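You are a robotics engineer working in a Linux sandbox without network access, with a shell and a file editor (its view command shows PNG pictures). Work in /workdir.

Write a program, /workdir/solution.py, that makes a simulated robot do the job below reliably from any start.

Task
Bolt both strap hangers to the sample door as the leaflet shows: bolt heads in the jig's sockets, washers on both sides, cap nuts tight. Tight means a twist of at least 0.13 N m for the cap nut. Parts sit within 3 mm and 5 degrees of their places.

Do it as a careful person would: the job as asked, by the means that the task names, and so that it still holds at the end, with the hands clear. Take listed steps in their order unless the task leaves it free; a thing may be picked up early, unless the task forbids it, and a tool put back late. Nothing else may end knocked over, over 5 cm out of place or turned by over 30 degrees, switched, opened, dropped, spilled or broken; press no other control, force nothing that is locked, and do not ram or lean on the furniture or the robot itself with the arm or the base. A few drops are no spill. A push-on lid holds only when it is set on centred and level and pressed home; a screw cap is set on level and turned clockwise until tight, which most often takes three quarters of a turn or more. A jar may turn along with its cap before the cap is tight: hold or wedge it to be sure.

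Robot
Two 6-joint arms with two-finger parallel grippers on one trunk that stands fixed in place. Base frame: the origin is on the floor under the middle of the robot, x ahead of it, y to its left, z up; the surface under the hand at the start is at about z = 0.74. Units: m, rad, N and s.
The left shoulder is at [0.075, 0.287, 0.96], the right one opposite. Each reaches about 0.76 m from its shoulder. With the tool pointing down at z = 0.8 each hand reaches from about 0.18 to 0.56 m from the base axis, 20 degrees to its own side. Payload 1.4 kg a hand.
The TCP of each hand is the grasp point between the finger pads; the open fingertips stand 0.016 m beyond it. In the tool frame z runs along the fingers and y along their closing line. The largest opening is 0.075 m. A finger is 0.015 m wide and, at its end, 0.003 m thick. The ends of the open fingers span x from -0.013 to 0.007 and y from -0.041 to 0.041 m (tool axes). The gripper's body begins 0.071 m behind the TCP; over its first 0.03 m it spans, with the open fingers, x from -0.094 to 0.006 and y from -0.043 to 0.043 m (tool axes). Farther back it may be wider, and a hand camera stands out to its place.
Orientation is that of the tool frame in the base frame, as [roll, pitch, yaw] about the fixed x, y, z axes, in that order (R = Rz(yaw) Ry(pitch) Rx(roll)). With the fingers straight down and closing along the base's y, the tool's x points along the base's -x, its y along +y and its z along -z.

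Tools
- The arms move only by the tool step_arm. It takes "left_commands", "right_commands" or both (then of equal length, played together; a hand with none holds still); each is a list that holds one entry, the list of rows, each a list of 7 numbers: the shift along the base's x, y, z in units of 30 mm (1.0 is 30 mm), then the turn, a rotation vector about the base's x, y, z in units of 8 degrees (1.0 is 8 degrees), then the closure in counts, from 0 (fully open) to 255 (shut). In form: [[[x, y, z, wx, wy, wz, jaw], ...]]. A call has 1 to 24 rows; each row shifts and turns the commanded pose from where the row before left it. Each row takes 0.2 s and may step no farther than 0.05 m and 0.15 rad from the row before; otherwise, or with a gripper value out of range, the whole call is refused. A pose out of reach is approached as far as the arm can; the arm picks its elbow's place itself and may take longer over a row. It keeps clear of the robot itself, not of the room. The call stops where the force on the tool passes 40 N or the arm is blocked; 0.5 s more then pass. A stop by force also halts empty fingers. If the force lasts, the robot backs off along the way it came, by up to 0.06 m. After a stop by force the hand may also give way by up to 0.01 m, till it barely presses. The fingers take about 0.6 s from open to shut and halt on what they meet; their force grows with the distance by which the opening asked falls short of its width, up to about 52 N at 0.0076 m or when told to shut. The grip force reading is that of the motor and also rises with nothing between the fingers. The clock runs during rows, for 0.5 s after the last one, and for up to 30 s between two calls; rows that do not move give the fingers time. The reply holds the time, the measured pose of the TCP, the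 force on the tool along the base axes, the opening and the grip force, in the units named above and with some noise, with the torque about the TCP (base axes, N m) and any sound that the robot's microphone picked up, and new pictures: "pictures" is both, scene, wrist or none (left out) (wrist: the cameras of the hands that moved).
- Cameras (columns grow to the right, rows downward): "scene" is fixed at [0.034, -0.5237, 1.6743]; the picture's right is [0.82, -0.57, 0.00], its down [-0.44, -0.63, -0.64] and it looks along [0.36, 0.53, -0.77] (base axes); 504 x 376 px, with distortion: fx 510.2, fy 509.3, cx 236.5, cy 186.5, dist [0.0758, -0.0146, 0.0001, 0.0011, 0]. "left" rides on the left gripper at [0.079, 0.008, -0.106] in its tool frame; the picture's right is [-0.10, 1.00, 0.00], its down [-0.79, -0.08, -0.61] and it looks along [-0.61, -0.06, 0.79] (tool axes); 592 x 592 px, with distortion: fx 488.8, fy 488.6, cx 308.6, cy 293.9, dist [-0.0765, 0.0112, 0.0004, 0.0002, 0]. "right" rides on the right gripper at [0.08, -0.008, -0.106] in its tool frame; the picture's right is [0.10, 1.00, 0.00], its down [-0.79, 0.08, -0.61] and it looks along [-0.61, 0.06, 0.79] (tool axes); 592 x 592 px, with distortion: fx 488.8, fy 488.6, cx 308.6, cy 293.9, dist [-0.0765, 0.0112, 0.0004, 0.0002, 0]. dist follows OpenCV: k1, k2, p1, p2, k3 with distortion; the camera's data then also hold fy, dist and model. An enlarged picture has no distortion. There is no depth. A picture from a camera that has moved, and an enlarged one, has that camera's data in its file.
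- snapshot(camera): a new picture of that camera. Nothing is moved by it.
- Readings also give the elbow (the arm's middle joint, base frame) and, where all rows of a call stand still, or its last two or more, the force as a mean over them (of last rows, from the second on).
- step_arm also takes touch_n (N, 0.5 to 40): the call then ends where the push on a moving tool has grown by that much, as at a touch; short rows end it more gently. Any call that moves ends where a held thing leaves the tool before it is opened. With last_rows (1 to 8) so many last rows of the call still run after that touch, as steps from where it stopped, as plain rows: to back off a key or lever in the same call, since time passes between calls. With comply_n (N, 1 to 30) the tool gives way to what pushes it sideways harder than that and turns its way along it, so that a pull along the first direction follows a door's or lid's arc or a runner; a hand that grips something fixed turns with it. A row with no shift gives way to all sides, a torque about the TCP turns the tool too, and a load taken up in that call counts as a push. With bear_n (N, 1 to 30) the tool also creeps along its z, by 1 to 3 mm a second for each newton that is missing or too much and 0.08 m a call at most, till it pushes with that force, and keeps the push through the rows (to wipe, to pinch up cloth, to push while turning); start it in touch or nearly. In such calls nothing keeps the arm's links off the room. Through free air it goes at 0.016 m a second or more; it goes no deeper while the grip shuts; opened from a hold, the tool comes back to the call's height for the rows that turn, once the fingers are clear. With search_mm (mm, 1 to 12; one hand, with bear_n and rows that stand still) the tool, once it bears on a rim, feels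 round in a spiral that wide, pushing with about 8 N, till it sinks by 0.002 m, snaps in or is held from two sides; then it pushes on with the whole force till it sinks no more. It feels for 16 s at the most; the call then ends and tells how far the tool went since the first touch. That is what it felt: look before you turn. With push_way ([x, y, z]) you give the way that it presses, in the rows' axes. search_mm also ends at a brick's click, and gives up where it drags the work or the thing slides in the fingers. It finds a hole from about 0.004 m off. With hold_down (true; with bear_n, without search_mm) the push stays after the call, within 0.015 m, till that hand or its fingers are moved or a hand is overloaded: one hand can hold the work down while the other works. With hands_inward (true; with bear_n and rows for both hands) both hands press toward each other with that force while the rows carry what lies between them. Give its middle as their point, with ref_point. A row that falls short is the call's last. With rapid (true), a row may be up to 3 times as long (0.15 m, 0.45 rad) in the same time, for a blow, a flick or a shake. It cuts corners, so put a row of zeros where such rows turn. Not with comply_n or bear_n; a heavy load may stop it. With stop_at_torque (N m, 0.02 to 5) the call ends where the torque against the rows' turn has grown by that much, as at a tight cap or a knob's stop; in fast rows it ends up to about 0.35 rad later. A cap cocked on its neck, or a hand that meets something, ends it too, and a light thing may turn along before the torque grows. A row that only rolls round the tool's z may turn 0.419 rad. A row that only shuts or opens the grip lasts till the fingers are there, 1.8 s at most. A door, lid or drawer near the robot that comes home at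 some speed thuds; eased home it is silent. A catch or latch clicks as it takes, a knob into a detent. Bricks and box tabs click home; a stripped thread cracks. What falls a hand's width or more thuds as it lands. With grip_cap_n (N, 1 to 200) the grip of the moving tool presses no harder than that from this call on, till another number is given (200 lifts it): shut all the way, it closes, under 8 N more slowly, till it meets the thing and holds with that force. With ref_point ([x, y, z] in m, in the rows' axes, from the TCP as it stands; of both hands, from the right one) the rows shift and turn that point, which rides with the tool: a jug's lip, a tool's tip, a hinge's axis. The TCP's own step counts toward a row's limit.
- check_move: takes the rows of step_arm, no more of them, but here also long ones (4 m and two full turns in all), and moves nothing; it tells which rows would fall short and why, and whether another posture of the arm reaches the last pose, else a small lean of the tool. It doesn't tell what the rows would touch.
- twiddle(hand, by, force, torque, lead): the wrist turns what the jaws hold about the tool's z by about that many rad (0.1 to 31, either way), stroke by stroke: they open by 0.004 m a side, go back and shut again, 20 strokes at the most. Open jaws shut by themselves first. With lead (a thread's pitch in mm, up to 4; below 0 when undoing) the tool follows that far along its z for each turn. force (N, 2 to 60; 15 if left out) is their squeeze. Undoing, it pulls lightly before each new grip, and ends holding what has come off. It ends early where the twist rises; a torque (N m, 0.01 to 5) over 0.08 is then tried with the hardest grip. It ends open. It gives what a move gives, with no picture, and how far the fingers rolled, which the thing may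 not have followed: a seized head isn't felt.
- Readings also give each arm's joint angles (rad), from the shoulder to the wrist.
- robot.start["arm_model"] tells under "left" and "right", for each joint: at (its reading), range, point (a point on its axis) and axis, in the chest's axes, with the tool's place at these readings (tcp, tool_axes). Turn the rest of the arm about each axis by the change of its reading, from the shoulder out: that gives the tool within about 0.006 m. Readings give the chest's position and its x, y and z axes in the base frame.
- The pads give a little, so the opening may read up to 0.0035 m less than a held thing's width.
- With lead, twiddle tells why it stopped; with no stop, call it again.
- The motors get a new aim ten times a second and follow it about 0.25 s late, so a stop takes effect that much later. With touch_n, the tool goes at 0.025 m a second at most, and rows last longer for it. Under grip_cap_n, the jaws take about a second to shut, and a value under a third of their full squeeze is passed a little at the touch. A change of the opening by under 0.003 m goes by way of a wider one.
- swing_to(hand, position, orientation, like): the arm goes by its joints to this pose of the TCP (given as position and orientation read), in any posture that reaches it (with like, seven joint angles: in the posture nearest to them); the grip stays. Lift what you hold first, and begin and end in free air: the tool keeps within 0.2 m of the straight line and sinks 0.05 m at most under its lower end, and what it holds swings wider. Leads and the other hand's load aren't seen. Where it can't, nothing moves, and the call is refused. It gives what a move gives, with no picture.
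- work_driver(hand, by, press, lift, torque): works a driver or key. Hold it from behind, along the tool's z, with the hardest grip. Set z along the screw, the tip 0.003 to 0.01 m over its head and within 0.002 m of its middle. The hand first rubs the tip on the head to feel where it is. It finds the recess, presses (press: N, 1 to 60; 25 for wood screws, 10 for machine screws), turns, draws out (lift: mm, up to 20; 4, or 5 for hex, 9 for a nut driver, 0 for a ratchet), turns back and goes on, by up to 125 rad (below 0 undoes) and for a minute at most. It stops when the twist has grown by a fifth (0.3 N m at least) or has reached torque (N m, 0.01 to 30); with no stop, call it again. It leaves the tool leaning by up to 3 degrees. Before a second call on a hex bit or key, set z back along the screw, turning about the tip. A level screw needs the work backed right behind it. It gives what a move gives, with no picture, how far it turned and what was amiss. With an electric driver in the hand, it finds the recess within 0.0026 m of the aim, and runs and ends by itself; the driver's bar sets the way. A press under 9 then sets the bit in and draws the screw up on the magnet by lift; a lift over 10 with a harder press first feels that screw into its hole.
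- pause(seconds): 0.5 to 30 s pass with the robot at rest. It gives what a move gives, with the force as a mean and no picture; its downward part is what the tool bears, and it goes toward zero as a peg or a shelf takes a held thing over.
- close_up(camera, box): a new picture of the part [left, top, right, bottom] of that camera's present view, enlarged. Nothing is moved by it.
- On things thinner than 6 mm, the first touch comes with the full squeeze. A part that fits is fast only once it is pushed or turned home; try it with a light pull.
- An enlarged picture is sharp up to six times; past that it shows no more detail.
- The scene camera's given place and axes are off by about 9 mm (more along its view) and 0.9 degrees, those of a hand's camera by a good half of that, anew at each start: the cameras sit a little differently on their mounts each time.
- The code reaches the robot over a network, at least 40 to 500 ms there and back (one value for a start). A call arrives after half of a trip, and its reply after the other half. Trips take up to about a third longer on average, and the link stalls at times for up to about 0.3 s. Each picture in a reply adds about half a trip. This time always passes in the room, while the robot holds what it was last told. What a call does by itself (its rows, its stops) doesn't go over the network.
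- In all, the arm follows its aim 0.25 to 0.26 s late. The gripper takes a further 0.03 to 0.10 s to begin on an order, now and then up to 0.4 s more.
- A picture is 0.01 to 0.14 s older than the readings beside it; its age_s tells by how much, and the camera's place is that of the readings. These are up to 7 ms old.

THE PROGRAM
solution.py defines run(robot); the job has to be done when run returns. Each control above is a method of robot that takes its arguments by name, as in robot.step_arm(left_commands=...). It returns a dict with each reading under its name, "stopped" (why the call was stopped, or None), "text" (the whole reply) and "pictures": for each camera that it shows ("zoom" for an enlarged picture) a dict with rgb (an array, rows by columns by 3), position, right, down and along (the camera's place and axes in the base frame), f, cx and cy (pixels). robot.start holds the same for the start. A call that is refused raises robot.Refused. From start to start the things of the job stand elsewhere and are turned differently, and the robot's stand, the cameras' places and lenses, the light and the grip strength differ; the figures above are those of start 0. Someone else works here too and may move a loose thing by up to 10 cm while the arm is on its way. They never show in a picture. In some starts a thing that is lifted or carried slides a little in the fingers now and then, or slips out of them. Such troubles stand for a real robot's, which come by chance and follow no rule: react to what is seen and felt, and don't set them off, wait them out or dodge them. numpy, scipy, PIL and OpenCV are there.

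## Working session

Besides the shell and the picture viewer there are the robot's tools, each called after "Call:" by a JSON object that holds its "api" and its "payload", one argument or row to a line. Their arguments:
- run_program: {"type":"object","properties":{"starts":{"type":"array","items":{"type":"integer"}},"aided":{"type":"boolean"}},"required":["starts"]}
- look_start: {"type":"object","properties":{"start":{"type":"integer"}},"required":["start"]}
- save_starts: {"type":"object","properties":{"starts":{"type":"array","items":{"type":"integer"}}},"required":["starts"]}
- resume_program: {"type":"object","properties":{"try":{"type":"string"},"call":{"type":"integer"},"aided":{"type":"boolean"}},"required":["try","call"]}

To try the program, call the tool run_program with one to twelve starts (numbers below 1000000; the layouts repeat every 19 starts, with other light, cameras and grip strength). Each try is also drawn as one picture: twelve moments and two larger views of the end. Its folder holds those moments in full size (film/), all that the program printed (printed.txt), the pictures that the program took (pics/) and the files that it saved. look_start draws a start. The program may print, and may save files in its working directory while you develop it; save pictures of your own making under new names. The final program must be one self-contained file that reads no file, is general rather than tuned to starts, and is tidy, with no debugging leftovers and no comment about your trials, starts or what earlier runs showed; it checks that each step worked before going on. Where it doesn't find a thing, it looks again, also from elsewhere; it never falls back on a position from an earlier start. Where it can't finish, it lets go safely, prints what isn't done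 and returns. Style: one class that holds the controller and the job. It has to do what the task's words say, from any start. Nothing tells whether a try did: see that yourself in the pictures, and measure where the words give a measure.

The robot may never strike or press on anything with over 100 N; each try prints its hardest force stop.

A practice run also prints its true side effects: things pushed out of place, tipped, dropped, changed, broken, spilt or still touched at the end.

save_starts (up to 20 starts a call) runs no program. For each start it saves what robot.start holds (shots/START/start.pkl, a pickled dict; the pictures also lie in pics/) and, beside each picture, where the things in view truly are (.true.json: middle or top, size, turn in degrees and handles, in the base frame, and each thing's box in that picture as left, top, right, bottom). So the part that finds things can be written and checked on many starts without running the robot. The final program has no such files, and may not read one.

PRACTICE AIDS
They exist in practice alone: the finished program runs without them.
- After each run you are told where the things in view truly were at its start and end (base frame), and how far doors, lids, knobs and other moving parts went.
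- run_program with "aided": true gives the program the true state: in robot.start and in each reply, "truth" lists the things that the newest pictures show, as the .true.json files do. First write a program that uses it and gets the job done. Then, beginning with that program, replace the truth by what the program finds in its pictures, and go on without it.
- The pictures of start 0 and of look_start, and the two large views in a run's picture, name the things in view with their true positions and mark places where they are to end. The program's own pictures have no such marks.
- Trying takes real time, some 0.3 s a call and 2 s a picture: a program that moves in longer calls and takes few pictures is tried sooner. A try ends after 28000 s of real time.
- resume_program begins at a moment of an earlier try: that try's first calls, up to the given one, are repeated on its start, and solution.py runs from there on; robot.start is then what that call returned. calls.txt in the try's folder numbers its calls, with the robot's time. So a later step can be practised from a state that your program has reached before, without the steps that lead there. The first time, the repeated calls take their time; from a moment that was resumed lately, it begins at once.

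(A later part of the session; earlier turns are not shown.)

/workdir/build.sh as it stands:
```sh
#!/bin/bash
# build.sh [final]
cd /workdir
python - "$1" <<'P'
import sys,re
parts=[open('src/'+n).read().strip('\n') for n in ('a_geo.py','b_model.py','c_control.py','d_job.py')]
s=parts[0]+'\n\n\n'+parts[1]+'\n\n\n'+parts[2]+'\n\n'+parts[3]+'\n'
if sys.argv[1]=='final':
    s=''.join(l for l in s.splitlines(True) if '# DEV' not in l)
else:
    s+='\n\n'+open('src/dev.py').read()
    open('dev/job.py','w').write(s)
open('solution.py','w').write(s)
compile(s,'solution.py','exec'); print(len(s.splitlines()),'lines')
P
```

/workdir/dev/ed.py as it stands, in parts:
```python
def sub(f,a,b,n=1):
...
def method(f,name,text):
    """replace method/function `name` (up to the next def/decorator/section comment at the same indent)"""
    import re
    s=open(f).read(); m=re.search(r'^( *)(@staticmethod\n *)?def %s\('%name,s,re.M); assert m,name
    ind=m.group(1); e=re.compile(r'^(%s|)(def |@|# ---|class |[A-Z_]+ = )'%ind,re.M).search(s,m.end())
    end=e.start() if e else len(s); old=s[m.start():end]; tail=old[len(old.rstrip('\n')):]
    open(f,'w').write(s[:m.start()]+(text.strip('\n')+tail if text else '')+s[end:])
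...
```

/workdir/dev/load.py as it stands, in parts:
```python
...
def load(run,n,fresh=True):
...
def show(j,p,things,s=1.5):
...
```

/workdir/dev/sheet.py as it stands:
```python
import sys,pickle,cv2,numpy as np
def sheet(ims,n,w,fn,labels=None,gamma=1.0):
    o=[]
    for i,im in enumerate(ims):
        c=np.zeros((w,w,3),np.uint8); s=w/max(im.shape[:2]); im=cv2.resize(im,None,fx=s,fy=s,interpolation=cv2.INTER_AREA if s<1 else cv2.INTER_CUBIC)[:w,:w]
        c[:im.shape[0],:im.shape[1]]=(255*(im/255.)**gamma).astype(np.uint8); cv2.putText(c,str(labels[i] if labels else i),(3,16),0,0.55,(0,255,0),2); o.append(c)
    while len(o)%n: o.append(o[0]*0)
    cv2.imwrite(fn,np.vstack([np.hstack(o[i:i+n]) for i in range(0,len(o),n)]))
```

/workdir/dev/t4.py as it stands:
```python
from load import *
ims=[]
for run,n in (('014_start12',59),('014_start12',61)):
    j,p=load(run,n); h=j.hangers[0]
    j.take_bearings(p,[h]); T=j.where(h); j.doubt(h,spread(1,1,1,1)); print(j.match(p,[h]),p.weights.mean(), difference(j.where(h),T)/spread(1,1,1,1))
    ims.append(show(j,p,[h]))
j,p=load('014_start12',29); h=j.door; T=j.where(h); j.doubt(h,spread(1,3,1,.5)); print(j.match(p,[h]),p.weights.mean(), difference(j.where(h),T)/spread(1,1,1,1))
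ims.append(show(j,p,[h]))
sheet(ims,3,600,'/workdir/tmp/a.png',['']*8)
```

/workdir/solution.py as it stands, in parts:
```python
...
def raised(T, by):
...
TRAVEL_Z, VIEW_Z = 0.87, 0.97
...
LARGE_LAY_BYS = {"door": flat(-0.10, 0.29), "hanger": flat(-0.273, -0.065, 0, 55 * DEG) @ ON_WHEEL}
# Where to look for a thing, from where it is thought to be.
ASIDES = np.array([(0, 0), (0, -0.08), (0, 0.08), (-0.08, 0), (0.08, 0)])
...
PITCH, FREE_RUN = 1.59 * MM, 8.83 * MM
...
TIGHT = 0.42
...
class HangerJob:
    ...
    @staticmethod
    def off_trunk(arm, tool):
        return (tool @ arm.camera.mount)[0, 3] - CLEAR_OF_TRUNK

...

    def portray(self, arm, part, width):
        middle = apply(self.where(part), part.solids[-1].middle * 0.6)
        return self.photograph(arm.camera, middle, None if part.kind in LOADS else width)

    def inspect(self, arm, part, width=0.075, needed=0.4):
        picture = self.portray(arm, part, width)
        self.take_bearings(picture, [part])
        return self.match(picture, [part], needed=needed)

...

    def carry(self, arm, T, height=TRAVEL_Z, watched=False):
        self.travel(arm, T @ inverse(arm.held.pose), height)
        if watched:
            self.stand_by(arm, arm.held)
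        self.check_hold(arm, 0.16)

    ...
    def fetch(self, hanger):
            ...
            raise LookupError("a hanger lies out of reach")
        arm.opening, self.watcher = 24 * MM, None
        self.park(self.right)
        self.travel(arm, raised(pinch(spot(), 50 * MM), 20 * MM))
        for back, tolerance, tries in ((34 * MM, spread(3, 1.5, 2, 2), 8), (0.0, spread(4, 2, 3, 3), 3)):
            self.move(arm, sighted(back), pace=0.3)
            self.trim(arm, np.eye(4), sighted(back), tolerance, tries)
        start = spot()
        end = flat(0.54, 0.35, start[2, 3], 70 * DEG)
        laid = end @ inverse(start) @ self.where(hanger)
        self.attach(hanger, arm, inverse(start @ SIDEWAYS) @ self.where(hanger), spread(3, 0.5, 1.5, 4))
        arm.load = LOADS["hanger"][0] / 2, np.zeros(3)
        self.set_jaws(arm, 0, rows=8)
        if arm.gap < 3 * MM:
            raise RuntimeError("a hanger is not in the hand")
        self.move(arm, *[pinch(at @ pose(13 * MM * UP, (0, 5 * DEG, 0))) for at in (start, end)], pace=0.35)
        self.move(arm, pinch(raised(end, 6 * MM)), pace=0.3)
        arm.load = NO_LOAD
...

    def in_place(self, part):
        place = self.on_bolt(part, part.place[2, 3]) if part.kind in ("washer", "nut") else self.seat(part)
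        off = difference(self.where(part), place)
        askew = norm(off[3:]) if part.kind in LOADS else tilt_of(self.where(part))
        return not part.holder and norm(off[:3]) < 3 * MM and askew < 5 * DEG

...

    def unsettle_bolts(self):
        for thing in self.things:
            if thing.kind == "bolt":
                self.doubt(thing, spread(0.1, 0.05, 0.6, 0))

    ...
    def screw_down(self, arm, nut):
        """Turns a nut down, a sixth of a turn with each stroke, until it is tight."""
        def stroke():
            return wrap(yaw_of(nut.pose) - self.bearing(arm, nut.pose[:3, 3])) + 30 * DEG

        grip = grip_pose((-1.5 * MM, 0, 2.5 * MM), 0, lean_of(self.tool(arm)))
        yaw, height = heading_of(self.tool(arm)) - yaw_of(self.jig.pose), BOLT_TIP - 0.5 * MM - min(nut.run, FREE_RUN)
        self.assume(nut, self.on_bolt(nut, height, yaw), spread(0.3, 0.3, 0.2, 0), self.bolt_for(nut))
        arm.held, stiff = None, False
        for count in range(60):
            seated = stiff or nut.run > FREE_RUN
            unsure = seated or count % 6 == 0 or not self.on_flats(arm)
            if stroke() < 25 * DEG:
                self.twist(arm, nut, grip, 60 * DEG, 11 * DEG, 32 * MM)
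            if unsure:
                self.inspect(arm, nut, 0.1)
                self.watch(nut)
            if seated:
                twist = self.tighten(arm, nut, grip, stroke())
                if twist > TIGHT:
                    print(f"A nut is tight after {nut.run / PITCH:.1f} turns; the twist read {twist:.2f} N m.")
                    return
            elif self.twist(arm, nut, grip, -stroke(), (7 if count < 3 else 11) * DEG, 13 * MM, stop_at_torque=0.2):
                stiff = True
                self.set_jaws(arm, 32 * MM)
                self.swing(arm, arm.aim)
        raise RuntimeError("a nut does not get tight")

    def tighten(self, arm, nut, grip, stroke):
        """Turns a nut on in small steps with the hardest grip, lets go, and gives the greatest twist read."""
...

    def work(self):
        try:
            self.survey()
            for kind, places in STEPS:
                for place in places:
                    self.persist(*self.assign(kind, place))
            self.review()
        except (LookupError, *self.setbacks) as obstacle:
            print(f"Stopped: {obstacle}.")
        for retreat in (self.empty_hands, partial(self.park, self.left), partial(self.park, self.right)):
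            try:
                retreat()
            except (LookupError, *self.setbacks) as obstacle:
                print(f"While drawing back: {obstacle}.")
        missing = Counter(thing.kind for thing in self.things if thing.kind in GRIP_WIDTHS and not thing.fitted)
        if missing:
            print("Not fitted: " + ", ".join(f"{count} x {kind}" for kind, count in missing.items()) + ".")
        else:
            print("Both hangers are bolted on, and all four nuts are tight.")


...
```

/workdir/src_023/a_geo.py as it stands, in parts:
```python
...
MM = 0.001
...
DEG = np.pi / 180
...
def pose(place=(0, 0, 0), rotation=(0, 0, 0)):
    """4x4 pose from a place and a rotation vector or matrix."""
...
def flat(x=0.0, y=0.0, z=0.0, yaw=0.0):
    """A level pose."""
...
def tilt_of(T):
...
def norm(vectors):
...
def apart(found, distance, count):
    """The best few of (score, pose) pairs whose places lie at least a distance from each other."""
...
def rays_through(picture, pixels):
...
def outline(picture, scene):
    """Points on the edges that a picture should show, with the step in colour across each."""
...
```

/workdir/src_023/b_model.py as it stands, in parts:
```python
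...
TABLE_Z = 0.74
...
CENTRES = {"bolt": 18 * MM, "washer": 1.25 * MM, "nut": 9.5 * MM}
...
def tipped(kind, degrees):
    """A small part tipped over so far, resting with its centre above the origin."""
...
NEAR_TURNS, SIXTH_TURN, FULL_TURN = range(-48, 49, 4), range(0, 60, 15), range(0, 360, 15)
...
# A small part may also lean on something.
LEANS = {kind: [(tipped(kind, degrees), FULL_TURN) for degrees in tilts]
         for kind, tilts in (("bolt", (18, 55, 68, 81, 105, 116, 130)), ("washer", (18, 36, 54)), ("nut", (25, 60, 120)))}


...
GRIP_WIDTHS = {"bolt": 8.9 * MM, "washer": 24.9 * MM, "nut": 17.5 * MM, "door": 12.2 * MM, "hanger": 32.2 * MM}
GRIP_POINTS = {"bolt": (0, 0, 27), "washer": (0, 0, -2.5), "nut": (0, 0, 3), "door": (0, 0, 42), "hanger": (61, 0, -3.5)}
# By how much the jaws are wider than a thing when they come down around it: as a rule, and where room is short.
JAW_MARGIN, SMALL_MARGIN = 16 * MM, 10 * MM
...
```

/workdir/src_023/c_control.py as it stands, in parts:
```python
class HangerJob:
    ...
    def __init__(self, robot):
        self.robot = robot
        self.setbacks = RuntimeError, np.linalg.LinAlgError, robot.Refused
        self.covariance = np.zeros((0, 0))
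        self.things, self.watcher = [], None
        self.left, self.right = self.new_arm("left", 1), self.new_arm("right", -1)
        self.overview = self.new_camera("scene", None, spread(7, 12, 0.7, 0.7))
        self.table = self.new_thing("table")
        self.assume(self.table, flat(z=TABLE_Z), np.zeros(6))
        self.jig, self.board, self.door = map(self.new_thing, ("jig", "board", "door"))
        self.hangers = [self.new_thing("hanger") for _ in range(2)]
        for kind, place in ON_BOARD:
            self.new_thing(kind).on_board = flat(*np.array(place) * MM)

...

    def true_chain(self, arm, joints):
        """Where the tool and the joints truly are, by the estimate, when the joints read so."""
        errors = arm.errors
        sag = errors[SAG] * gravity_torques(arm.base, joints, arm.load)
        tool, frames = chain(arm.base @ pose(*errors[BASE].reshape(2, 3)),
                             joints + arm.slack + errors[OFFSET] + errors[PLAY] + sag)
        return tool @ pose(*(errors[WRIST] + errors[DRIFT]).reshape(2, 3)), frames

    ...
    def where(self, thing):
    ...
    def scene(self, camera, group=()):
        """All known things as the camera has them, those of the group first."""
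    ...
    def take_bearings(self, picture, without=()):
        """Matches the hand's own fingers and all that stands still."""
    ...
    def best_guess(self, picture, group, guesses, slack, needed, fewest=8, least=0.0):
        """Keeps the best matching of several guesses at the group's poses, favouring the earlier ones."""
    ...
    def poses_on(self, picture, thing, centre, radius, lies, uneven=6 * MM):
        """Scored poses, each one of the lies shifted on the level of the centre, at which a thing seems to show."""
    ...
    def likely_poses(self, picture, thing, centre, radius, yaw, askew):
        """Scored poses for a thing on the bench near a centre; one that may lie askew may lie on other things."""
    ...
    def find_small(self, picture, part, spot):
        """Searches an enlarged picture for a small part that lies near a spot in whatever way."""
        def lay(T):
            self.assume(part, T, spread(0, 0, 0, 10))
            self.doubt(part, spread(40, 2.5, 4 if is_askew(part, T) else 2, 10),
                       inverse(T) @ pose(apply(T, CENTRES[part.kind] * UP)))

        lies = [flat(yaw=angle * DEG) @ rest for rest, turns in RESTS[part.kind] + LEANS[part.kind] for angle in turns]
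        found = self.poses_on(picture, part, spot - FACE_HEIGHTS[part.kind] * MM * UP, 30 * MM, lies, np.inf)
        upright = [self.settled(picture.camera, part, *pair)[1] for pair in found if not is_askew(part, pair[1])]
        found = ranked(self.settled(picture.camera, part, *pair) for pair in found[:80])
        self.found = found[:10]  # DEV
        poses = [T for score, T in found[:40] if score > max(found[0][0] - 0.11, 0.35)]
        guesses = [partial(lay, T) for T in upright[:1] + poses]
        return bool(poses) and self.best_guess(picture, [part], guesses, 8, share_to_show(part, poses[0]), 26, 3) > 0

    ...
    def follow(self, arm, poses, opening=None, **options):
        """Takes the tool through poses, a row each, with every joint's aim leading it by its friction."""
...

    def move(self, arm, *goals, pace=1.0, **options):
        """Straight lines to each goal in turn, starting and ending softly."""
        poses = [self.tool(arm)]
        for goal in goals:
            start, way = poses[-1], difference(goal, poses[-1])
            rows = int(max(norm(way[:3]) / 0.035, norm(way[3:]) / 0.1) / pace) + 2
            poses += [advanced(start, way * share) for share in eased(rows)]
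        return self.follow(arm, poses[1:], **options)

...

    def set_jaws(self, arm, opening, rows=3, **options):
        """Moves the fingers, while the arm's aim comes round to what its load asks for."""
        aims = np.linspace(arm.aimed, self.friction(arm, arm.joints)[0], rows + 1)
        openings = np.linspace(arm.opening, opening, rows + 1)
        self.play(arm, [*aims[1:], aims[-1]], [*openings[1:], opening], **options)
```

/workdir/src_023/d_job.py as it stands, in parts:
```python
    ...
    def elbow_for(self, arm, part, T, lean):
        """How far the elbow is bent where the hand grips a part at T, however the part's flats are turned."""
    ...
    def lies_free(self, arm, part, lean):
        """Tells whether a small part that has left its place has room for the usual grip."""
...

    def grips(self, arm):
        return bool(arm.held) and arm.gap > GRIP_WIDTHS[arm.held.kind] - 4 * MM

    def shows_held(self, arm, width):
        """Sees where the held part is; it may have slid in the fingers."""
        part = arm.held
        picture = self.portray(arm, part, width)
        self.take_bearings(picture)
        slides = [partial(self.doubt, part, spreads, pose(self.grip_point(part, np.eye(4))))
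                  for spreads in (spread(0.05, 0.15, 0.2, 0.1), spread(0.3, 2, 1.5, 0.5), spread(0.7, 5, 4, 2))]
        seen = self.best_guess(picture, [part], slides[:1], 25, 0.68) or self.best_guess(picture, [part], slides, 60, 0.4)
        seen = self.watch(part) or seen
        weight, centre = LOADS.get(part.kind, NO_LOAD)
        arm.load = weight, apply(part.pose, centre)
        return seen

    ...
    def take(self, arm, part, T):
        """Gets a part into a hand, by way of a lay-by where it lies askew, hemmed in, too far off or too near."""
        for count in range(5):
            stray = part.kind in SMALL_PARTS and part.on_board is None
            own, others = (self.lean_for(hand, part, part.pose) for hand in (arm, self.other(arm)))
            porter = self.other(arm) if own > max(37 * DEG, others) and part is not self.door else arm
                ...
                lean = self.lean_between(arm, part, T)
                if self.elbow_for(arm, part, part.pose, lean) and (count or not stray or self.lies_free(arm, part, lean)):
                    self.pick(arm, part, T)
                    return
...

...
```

```bash
cd /workdir && cat > tmp/e2.py <<'E'
import sys; sys.path.insert(0,'dev')
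from ed import *
sub(b, """LEANS = {kind: [(tipped(kind, degrees), FULL_TURN) for degrees in tilts]
         for kind, tilts in (("bolt", (18, 55, 68, 81, 105, 116, 130)), ("washer", (18, 36, 54)), ("nut", (25, 60, 120)))}
""", """TILTS = {"bolt": (18, 55, 68, 81, 105, 116, 130), "washer": (18, 36, 54), "nut": (25, 60, 120)}
LEANS = {kind: [(tipped(kind, degrees), FULL_TURN) for degrees in tilts] for kind, tilts in TILTS.items()}
""")
sub(b, """GRIP_POINTS = {"bolt": (0, 0, 27), "washer": (0, 0, -2.5), "nut": (0, 0, 3), "door": (0, 0, 42), "hanger": (61, 0, -3.5)}""",
"""GRIP_POINTS = {"bolt": (0, 0, 27), "washer": (0, 0, -2.5), "nut": (0, 0, 3),
               "door": (0, 0, 42), "hanger": (61, 0, -3.5)}""")
sub(d, """        seen = self.best_guess(picture, [part], slides[:1], 25, 0.68) or self.best_guess(picture, [part], slides, 60, 0.4)
""", """        seen = (self.best_guess(picture, [part], slides[:1], 25, 0.68)
                or self.best_guess(picture, [part], slides, 60, 0.4))
""")
sub(d, """                if self.elbow_for(arm, part, part.pose, lean) and (count or not stray or self.lies_free(arm, part, lean)):
""", """                free = count or not stray or self.lies_free(arm, part, lean)
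                if free and self.elbow_for(arm, part, part.pose, lean):
""")
sub(d, "    def grips(self, arm):", "    @staticmethod\n    def grips(arm):")
sub(c, "    def true_chain(self, arm, joints):", "    @staticmethod\n    def true_chain(arm, joints):")
sub(c, "def move(self, arm, *goals, pace=1.0, **options):", "def move(self, arm, *goals, pace=1.0):")
sub(c, "        return self.follow(arm, poses[1:], **options)", "        self.follow(arm, poses[1:])")
sub(c, "def set_jaws(self, arm, opening, rows=3, **options):", "def set_jaws(self, arm, opening, rows=3):")
sub(c, "[*openings[1:], opening], **options)", "[*openings[1:], opening])")
sub(c, "self.setbacks = RuntimeError, np.linalg.LinAlgError, robot.Refused", "self.setbacks = RuntimeError, ValueError, cv2.error, robot.Refused")
E
python tmp/e2.py; python -c "import numpy as np; print(issubclass(np.linalg.LinAlgError, ValueError))"; grep -n "= self.move\|return self.move" src/*.py; ./build.sh; cat dev/load.py; cat tmp/t4.py
```

```text
True
2082 lines
import sys,glob; sys.path.insert(0,'/workdir/dev')
from job import *
import job as J
from sheet import sheet
def load(run,n,fresh=True):
    st,p=pickle.load(open('/workdir/runs/%s/ov/%04d.pkl'%(run,n),'rb'))
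    j=HangerJob.__new__(HangerJob); vars(j).update(st); p.rgb=(p.rgb if p.rgb.ndim==3 else cv2.imdecode(p.rgb,1)).astype(np.float32)
    for a in (j.left,j.right):
        if isinstance(a.load,float): a.load=(a.load,np.zeros(3))
    for t in j.things:
        for k,v in dict(last=None,run=None,searches=0,fitted=False,tries=[]).items(): vars(t).setdefault(k,v)
    if fresh:
        for t in j.things: t.solids=J.SHAPES.get(t.kind,t.solids)
    return j,p
def show(j,p,things,s=1.5):
    m=outline(p,j.scene(p.camera,things))
    if not len(m.owner): return overlay(p,[],s)
    o,st=edge_candidates(p,m,4)
    return overlay(p,[(m,((np.abs(o)<np.maximum(1.5,0.2*m.scale)[:,None])&(st>.3)).any(1))],s)
def crop(j,p,im,point,half,s):
    u=project(p,apply(inverse(j.where(p.camera)),point))
    if p.camera.holder: u=p.size-1-u
    return cv2.getRectSubPix(np.ascontiguousarray(im),(2*half,2*half),tuple(((u+.5)*s-.5).round()))
import sys; sys.path.insert(0,'dev')
from load import *
for run,n in [('021_start1006',235),('021_start1006',238),('021_start1006',258),('021_start1003',183)]:
    j,p=load(run,n); kind='nut'
    part=[t for t in j.things if t.kind==kind and t.pose is None][0]
    j.take_bearings(p)
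    cam=j.where(p.camera); ray=cam[:3,:3]@rays_through(p,np.array([p.size/2]))[0]
    at=cam[:3,3]+ray*(0.761-cam[2,3])/ray[2]
    res=[]; m=j.match
    def match(pic,g,*a):
        pic.weights=np.zeros(1); t0=tilt_of(part.pose)/DEG; n0=len(outline(pic,j.scene(pic.camera,g)).owner)
        s=m(pic,g,*a); res.append('%.0f/%d/%.2f t%.0f>%.0f'%(s,n0,pic.weights.mean(),t0,tilt_of(part.pose)/DEG)); return s
    j.match=match
    ok=j.find_small(p,part,at)
    print(n,ok,res); print('   ',['%.2f t%.0f h%.0f z%.0f'%(s,tilt_of(T)/DEG,np.arctan2(T[1,2],T[0,2])/DEG,apply(T,(0,0,.0095))[2]/MM) for s,T in j.found])
    if ok: print('    ->',apply(part.pose,(0,0,.01))/MM,np.arctan2(part.pose[1,2],part.pose[0,2])/DEG)
```

```bash
cd /workdir && cat > tmp/t5.py <<'E'
import sys,re; sys.path.insert(0,'dev')
from load import *
cases=[]
for d in sorted(glob.glob('runs/02[123]_start*')):
    L=open(d+'/log.txt').read().split('\n'); views=[]; on=False
    for i,l in enumerate(L):
        if 'SETBACK' in l: views=[]; on=True
        m=re.search(r'pic (\d+) \w+ f4\d\d ',l) or re.search(r'pic (\d+) \w+ f5[0-2]\d ',l)
        if m and on and 'board:' not in l: views.append(int(m.group(1)))
        m=re.search(r'FOUND (washer|bolt|nut) \[([^]]*)\] tilt (\d+)',l)
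        if m and on:
            cases+=[(d[5:],n,m.group(1),np.array(m.group(2).split(),float)*MM,int(m.group(3))) for n in views[:-1][:3]]; on=False
        if 'PICK' in l: on=False
cases+=[('022_start1012',n,'washer',np.array([570,-102,750])*MM,40) for n in (150,155,161,167,173)]
print(len(cases))
for run,n,kind,true,tilt in cases[int(sys.argv[1])::2]:
    if kind!='washer': continue
    j,p=load(run,n)
    parts=[t for t in j.things if t.kind==kind and t.pose is None]
    if not parts: continue
    part=parts[0]; j.take_bearings(p)
    centre=flat(z=CENTRES[kind]); out=[]
    t0=time.time()
    a=j.likely_poses(p,part,true[:2]+(.02,.01),0.15,0,2); t1=time.time()
    b=[]
    level=np.r_[true[:2]+(.02,.01),TABLE_Z]
    lies=[flat(yaw=angle*DEG)@rest for rest,turns in LEANS[kind][1:2] for angle in turns[::2]]
    b=apart(j.poses_on(p,part,level,.15,lies,np.inf),18*MM,6)
    for f in (a,b,a+b):
        sp=apart([(s,T@centre) for s,T in f],25*MM,6)
        out.append(' '.join('%.2f%s'%(s,'*' if norm(T[:2,3]-true[:2])<25*MM else ' ') for s,T in sp))
    print(run[-8:],n,kind,tilt,'|'.join(out[:2]),'%.1f %.1f'%(t1-t0,time.time()-t1),flush=True)
E
(python tmp/t5.py 0 > tmp/o0.txt &  python tmp/t5.py 1 > tmp/o1.txt; wait); sort tmp/o0.txt tmp/o1.txt
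```

```text
41
41
_start74 641 washer 0 0.87* 0.31  0.26 |0.73* 0.43  0.29  0.26  0.26  0.26  4.2 1.6
tart1004 153 washer 1 0.85* 0.31  0.29  0.26 |0.69* 0.37  0.30  4.2 1.3
tart1009 113 washer 1 0.66* 0.27  0.26 |0.58* 0.31  0.30  0.26  3.2 1.1
tart1010 119 washer 0 0.62* 0.25  0.25 |0.56* 0.50  0.28  3.3 1.1
tart1012 150 washer 40 0.44* 0.31  0.26  0.26 |0.42  0.36* 0.30  0.30  0.30  4.2 1.3
tart1012 155 washer 40 0.41* 0.32  0.26  0.26 |0.42  0.34* 0.30  0.30  0.29  0.27* 3.8 1.3
tart1012 161 washer 40 0.39  0.34* 0.28 |0.55  0.33* 0.33  0.30  0.28  0.28  2.0 0.7
tart1012 167 washer 40 0.36* 0.35* 0.27  0.26 |0.35  0.33* 0.29  0.28  0.28  3.9 1.6
tart1012 173 washer 40 0.39  0.36* 0.28  0.27 |0.48  0.37  0.35  0.28  0.28  1.8 0.7
tart1013 143 washer 23 0.54* 0.25 |0.62* 3.4 1.6
tart1013 196 washer 46 0.53*|0.59* 3.3 1.4
tart1017 123 washer 33 0.55* 0.26 |0.57* 0.28  0.28  3.2 1.2
tart1017 129 washer 33 0.58* 0.26 |0.64* 0.30  0.26  3.4 1.3
tart1017 144 washer 34 0.58*|0.64* 0.28  0.26  0.25  3.4 1.2
tart1017 160 washer 23 0.54* 0.25  0.25 |0.55* 0.27  0.27  0.26  2.9 1.1
tart1017 165 washer 23 0.67* 0.29 |0.61* 0.30  0.25  3.1 1.3
tart1017 180 washer 32 0.68* 0.29 |0.62* 0.30  0.27  3.2 1.4
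tart1017 195 washer 34 0.56* 0.26 |0.56* 0.29  0.26  3.2 1.4
tart1017 199 washer 34 0.55* 0.25 |0.57* 0.27  0.26  0.25  3.7 1.2
tart1017 205 washer 34 0.57* 0.25 |0.63* 0.28  0.25  3.0 1.4
tart1017 221 washer 33 0.56* 0.26 |0.57* 0.28  0.27  3.3 1.3
tart1017 226 washer 33 0.57* 0.25 |0.64* 0.29  0.26  3.3 1.3
tart1017 244 washer 34 0.57* 0.25 |0.64* 0.28  0.25  3.4 1.3
tart1017 259 washer 34 0.54* 0.26  0.26 |0.57* 0.28  0.26  0.25  3.6 1.5
tart1017 264 washer 34 0.67* 0.29 |0.61* 0.30  0.26  3.2 1.2
tart1017 269 washer 34 0.56* 0.26  0.25 |0.56* 0.27  0.26  3.0 1.0
tart1017 73 washer 43 0.74* 0.29  0.27  0.27  0.27  0.26 |0.75* 0.49  0.36  0.30  0.29  0.28  4.6 1.5
```

```bash
cd /workdir && cat > tmp/t6.py <<'E'
import sys; sys.path.insert(0,'dev')
from load import *
ims=[]
for run,n in [('022_start1012',k) for k in (151,156,163,168,174)]:
    j,p=load(run,n); kind='washer'
    part=[t for t in j.things if t.kind==kind and t.pose is None][0]
    j.take_bearings(p)
    cam=j.where(p.camera); ray=cam[:3,:3]@rays_through(p,np.array([p.size/2]))[0]
    at=cam[:3,3]+ray*(0.745-cam[2,3])/ray[2]
    res=[]; m=j.match
    def match(pic,g,*a):
        pic.weights=np.zeros(1); t0=tilt_of(part.pose)/DEG; n0=len(outline(pic,j.scene(pic.camera,g)).owner)
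        s=m(pic,g,*a); res.append('%.0f/%d/%.2f t%.0f>%.0f'%(s,n0,pic.weights.mean(),t0,tilt_of(part.pose)/DEG)); return s
    j.match=match
    raw=[]; po=j.poses_on
    def poses_on(*a):
        r=po(*a); raw.extend(r); return r
    j.poses_on=poses_on
    ok=j.find_small(p,part,at)
    print(n,at/MM,ok,res); print('   ',['%.2f t%.0f h%.0f z%.0f'%(s,tilt_of(T)/DEG,np.arctan2(T[1,2],T[0,2])/DEG,T[2,3]/MM) for s,T in j.found]); print('  raw',['%.2f t%.0f h%.0f'%(s,tilt_of(T)/DEG,np.arctan2(T[1,2],T[0,2])/DEG) for s,T in raw[:8]])
    if ok: print('    ->',part.pose[:3,3]/MM,np.arctan2(part.pose[1,2],part.pose[0,2])/DEG)
    ims.append(show(j,p,[part] if ok else [j.board],1))
cv2.imwrite('tmp/a.png',np.vstack([np.hstack(ims[:3]),np.hstack(ims[3:]+[ims[0]*0])]))
E
python tmp/t6.py
```

```text
151 [ 560.43 -105.57  745.  ] False ['0/98/0.24 t0>0', '0/98/0.24 t0>0']
    ['0.41 t0 h0 z752', '0.35 t36 h30 z747', '0.34 t36 h45 z747', '0.33 t54 h30 z750', '0.33 t54 h45 z750', '0.30 t36 h60 z747', '0.29 t54 h15 z751', '0.29 t18 h90 z751', '0.29 t36 h15 z749', '0.28 t18 h105 z751']
  raw ['0.43 t54 h30', '0.42 t54 h45', '0.41 t0 h0', '0.40 t54 h-165', '0.39 t54 h-150', '0.38 t54 h180', '0.38 t54 h15', '0.37 t54 h60']
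156 [ 558.9 -102.8  745. ] False ['0/82/0.35 t0>0', '0/82/0.35 t0>0']
    ['0.43 t0 h0 z752', '0.33 t36 h30 z747', '0.32 t36 h45 z747', '0.29 t36 h15 z749', '0.29 t36 h60 z747', '0.28 t54 h45 z750', '0.27 t54 h30 z750', '0.27 t36 h0 z749', '0.26 t18 h-15 z755', '0.26 t54 h15 z750']
  raw ['0.43 t0 h0', '0.40 t54 h-165', '0.40 t54 h180', '0.39 t54 h-150', '0.39 t54 h-135', '0.38 t54 h-120', '0.37 t54 h165', '0.37 t54 h45']
163 [ 558.85 -106.19  745.  ] False []
    ['0.35 t54 h45 z750', '0.35 t54 h30 z750', '0.33 t0 h0 z752', '0.32 t36 h45 z747', '0.31 t36 h30 z747', '0.30 t36 h60 z747', '0.29 t36 h75 z747', '0.27 t54 h15 z751', '0.27 t36 h90 z747', '0.27 t36 h105 z747']
  raw ['0.44 t54 h45', '0.44 t54 h30', '0.43 t54 h60', '0.38 t54 h75', '0.36 t54 h15', '0.33 t36 h45', '0.33 t0 h0', '0.33 t36 h30']
168 [ 561.84 -104.91  745.  ] False ['0/107/0.15 t0>0', '0/107/0.15 t0>0']
    ['0.38 t0 h0 z752', '0.34 t36 h30 z747', '0.34 t36 h45 z747', '0.28 t36 h60 z747', '0.27 t18 h105 z750', '0.26 t54 h30 z750', '0.26 t36 h105 z747', '0.25 t54 h45 z750', '0.25 t36 h15 z749', '0.25 t18 h45 z751']
  raw ['0.39 t0 h0', '0.38 t54 h-150', '0.38 t54 h-165', '0.37 t54 h180', '0.37 t54 h-135', '0.36 t36 h30', '0.36 t36 h45', '0.36 t54 h30']
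174 [ 558.54 -105.25  745.  ] True ['0/84/0.84 t0>0', '7/29/0.86 t54>48', '7/30/0.87 t54>48']
    ['0.37 t54 h30 z750', '0.36 t54 h45 z750', '0.34 t36 h30 z747', '0.33 t36 h45 z747', '0.32 t0 h0 z754', '0.32 t54 h15 z751', '0.32 t0 h0 z752', '0.30 t36 h60 z747', '0.29 t54 h0 z750', '0.28 t36 h15 z749']
  raw ['0.47 t54 h30', '0.45 t54 h45', '0.41 t54 h60', '0.41 t54 h15', '0.38 t54 h30', '0.38 t54 h15', '0.37 t0 h0', '0.36 t54 h45']
    -> [ 565.91 -100.88  749.61] 36.367864934278806
```

View /workdir/tmp/a.png

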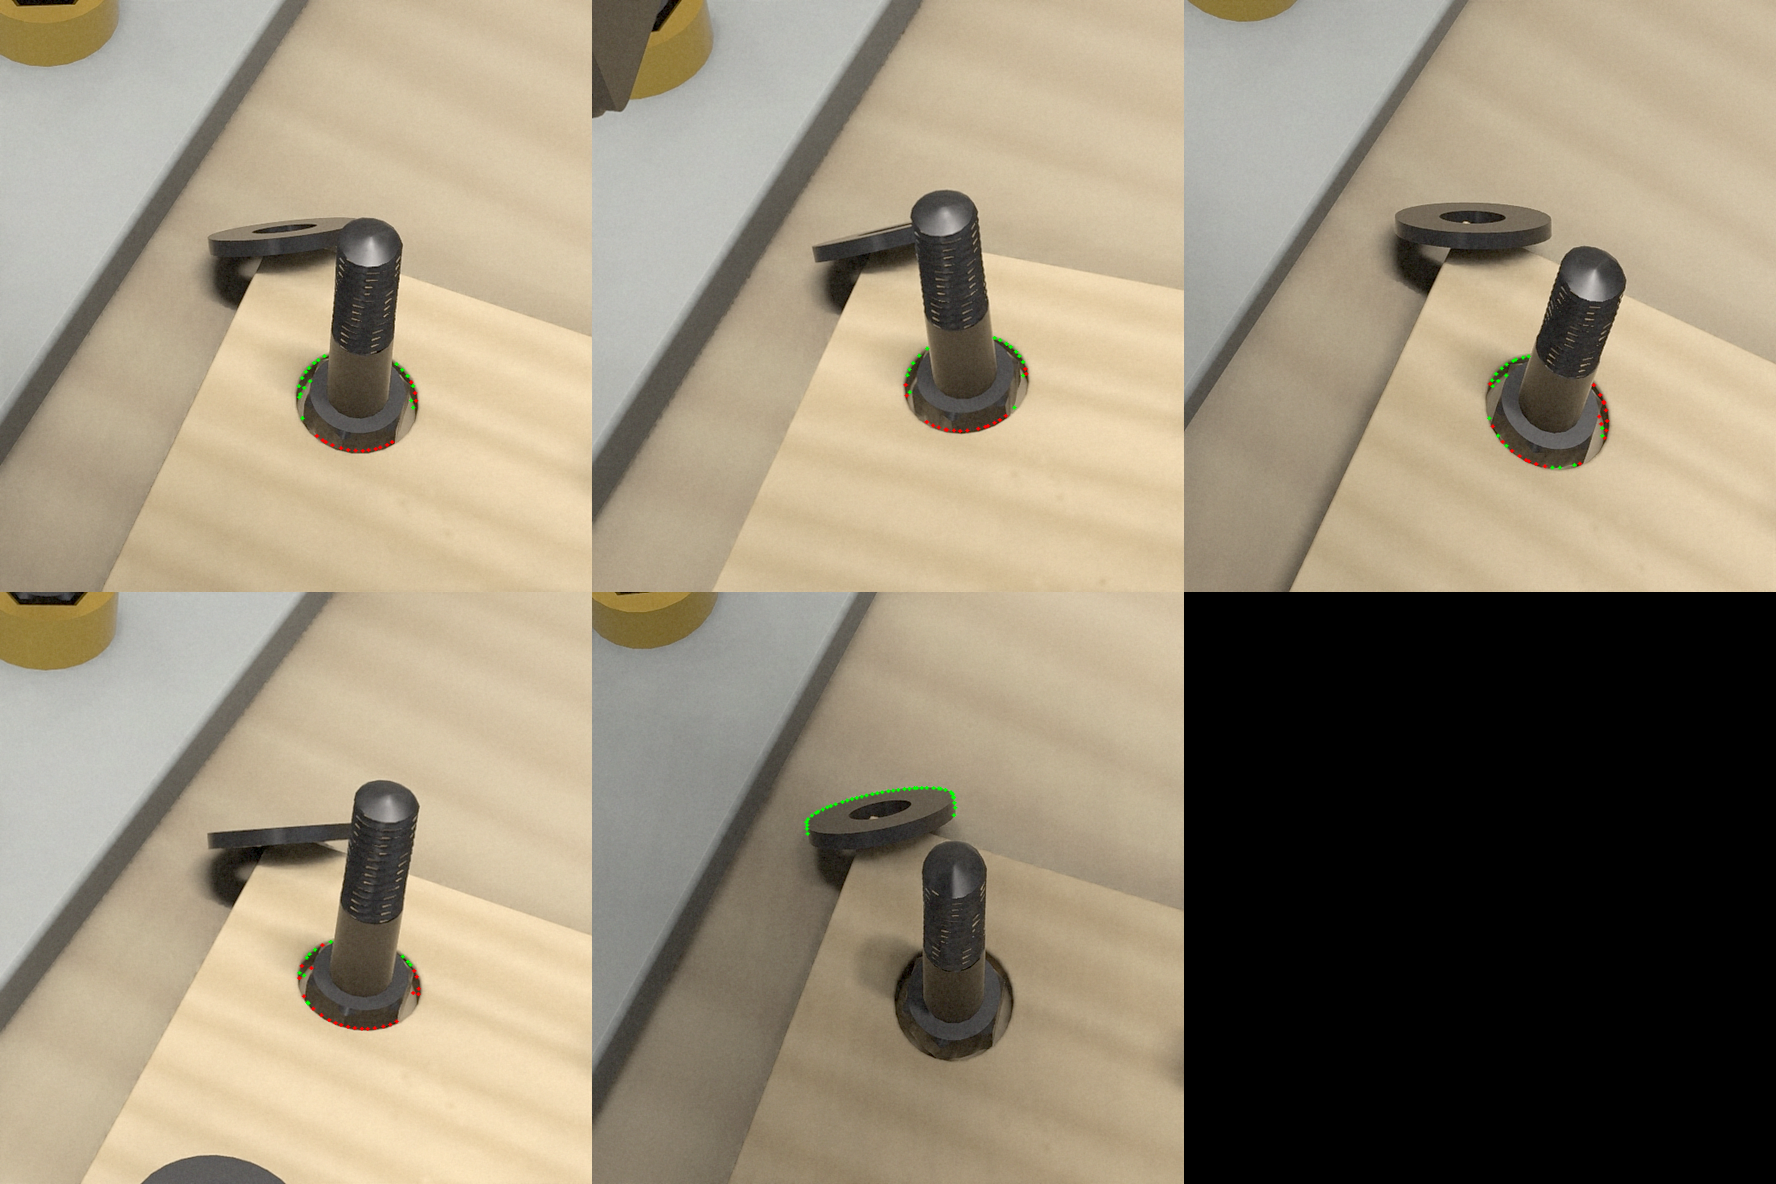

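```bash
cd /workdir && sed -i 's/max(found\[0\]\[0\] - 0.11, 0.35)/max(found[0][0] - 0.11, 0.3)/' src/c_control.py && ./build.sh && cat > tmp/t7.py <<'E'
import sys,re; sys.path.insert(0,'dev')
from load import *
run='022_start1012'
ns=[int(m.group(1)) for m in re.finditer(r'pic (\d+) \w+ f\d\d\d\d ',open('runs/%s/log.txt'%run).read()) if 150<int(m.group(1))<204]
for n in ns[int(sys.argv[1])::2]:
    j,p=load(run,n); kind='washer'
    part=[t for t in j.things if t.kind==kind and t.pose is None][0]
    j.take_bearings(p)
    cam=j.where(p.camera); ray=cam[:3,:3]@rays_through(p,np.array([p.size/2]))[0]
    at=cam[:3,3]+ray*(0.7415-cam[2,3])/ray[2]; t0=time.time()
    ok=j.find_small(p,part,at)
    print(n,np.round(at/MM),ok,'%.2f'%(j.found[0][0] if j.found else 0),(np.round(part.pose[:3,3]/MM),round(tilt_of(part.pose)/DEG)) if ok else '','%.0fs'%(time.time()-t0))
E
(python tmp/t7.py 0 > tmp/o0.txt &  python tmp/t7.py 1 > tmp/o1.txt; wait); sort tmp/o0.txt tmp/o1.txt
```

```text
2082 lines
151 [ 563. -105.  742.] False 0.41  5s
152 [ 552. -172.  742.] False 0.24  3s
153 [ 557. -222.  742.] False 0.24  2s
156 [ 561. -101.  742.] False 0.43  4s
157 [743. -86. 742.] False 0.34  3s
158 [ 550. -121.  742.] False 0.43  4s
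159 [559. -84. 742.] False 0.43  4s
162 [743. -95. 742.] False 0.42  5s
163 [ 561. -106.  742.] True 0.35 (array([ 566., -101.,  750.]), 48) 4s
164 [ 546. -128.  742.] False 0.29  3s
165 [ 550. -178.  742.] False 0.23  2s
168 [ 565. -104.  742.] True 0.38 (array([ 567., -101.,  747.]), 43) 3s
169 [ 380. -136.  742.] False 0.28  2s
170 [ 406. -176.  742.] False 0.33  4s
171 [562. -85. 742.] True 0.38 (array([ 567., -100.,  747.]), 43) 3s
174 [ 560. -104.  742.] True 0.38 (array([ 566., -101.,  750.]), 48) 5s
175 [740. -91. 742.] False 0.33  3s
176 [741. -47. 742.] False 0.28  3s
177 [790. -84. 742.] False 0.17  2s
180 [572. -90. 742.] False 0.27  3s
181 [689. -78. 742.] False 0.27  2s
182 [ 548. -116.  742.] False 0.30  3s
183 [ 553. -165.  742.] False 0.21  2s
187 [811. -16. 742.] False 0.32  3s
188 [743. -72. 742.] False 0.35  2s
189 [787.  90. 742.] False 0.30  2s
190 [ 744. -114.  742.] False 0.29  2s
194 [ 567. -100.  742.] False 0.40  3s
195 [ 566. -101.  742.] False 0.41  4s
196 [ 393. -241.  742.] False 0.33  3s
197 [ 397. -292.  742.] False 0.29  2s
200 [747. -89. 742.] False 0.34  2s
201 [742. -47. 742.] False 0.28  2s
202 [837. -25. 742.] False 0.30  1s
203 [ 572. -115.  742.] True 0.38 (array([ 566., -101.,  750.]), 48) 3s
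```

```bash
cd /workdir && cat > tmp/e3.py <<'E'
import sys; sys.path.insert(0,'dev')
from ed import *
sub(d, """                twist = self.tighten(arm, nut, grip, stroke())
                if twist > TIGHT:
                    print(f"A nut is tight after {nut.run / PITCH:.1f} turns; the twist read {twist:.2f} N m.")""",
"""                torque = self.tighten(arm, nut, grip, stroke())
                if torque > TIGHT:
                    print(f"A nut is tight after {nut.run / PITCH:.1f} turns; the twist read {torque:.2f} N m.")""")
sub(d, "        end = flat(0.54, 0.35, start[2, 3], 70 * DEG)\n", "        end = raised(DRAG_TO, start[2, 3])\n")
sub(b, "# Where to look for a thing,", "# Where the left hand drags a far hanger, so that it can be gripped from above.\nDRAG_TO = flat(0.54, 0.35, 0, 70 * DEG)\n# Where to look for a thing,")
def doc(f, head, text):
    sub(f, head + "\n", head + '\n        """' + text + '"""\n')
doc(d, "    def off_trunk(arm, tool):", "How much room a hand's camera has to spare ahead of the trunk.")
doc(d, "    def portray(self, arm, part, width):", "A picture of a part from a hand's camera, enlarged if the part is small.")
doc(d, "    def inspect(self, arm, part, width=0.075, needed=0.4):", "Looks closely at a part, and tells whether it shows near where it should be.")
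doc(d, "    def carry(self, arm, T, height=TRAVEL_Z, watched=False):", "Brings the held part to T and sees that it is still in the hand.")
doc(d, "    def in_place(self, part):", "Tells whether a part, as last seen, sits within 3 mm and 5 degrees of its place.")
doc(d, "    def unsettle_bolts(self):", "Allows for the bolts having been tilted by what went over them.")
doc(d, "    def work(self):", "Does the leaflet's steps, draws the hands back, and prints what is and isn't done.")
E
python tmp/e3.py && ./build.sh final && python tmp/lint.py && cp solution.py final_024.py && cp -r src src_024 && rm -rf runs/01[0-9]_start*/ov && df -h . | tail -1
```

```text
1913 lines
once: ['__init__']
undefined: set()
classes ['HangerJob'] self attrs undefined: set()
[]
/dev/vda        252G   29G   53G  36% /
```

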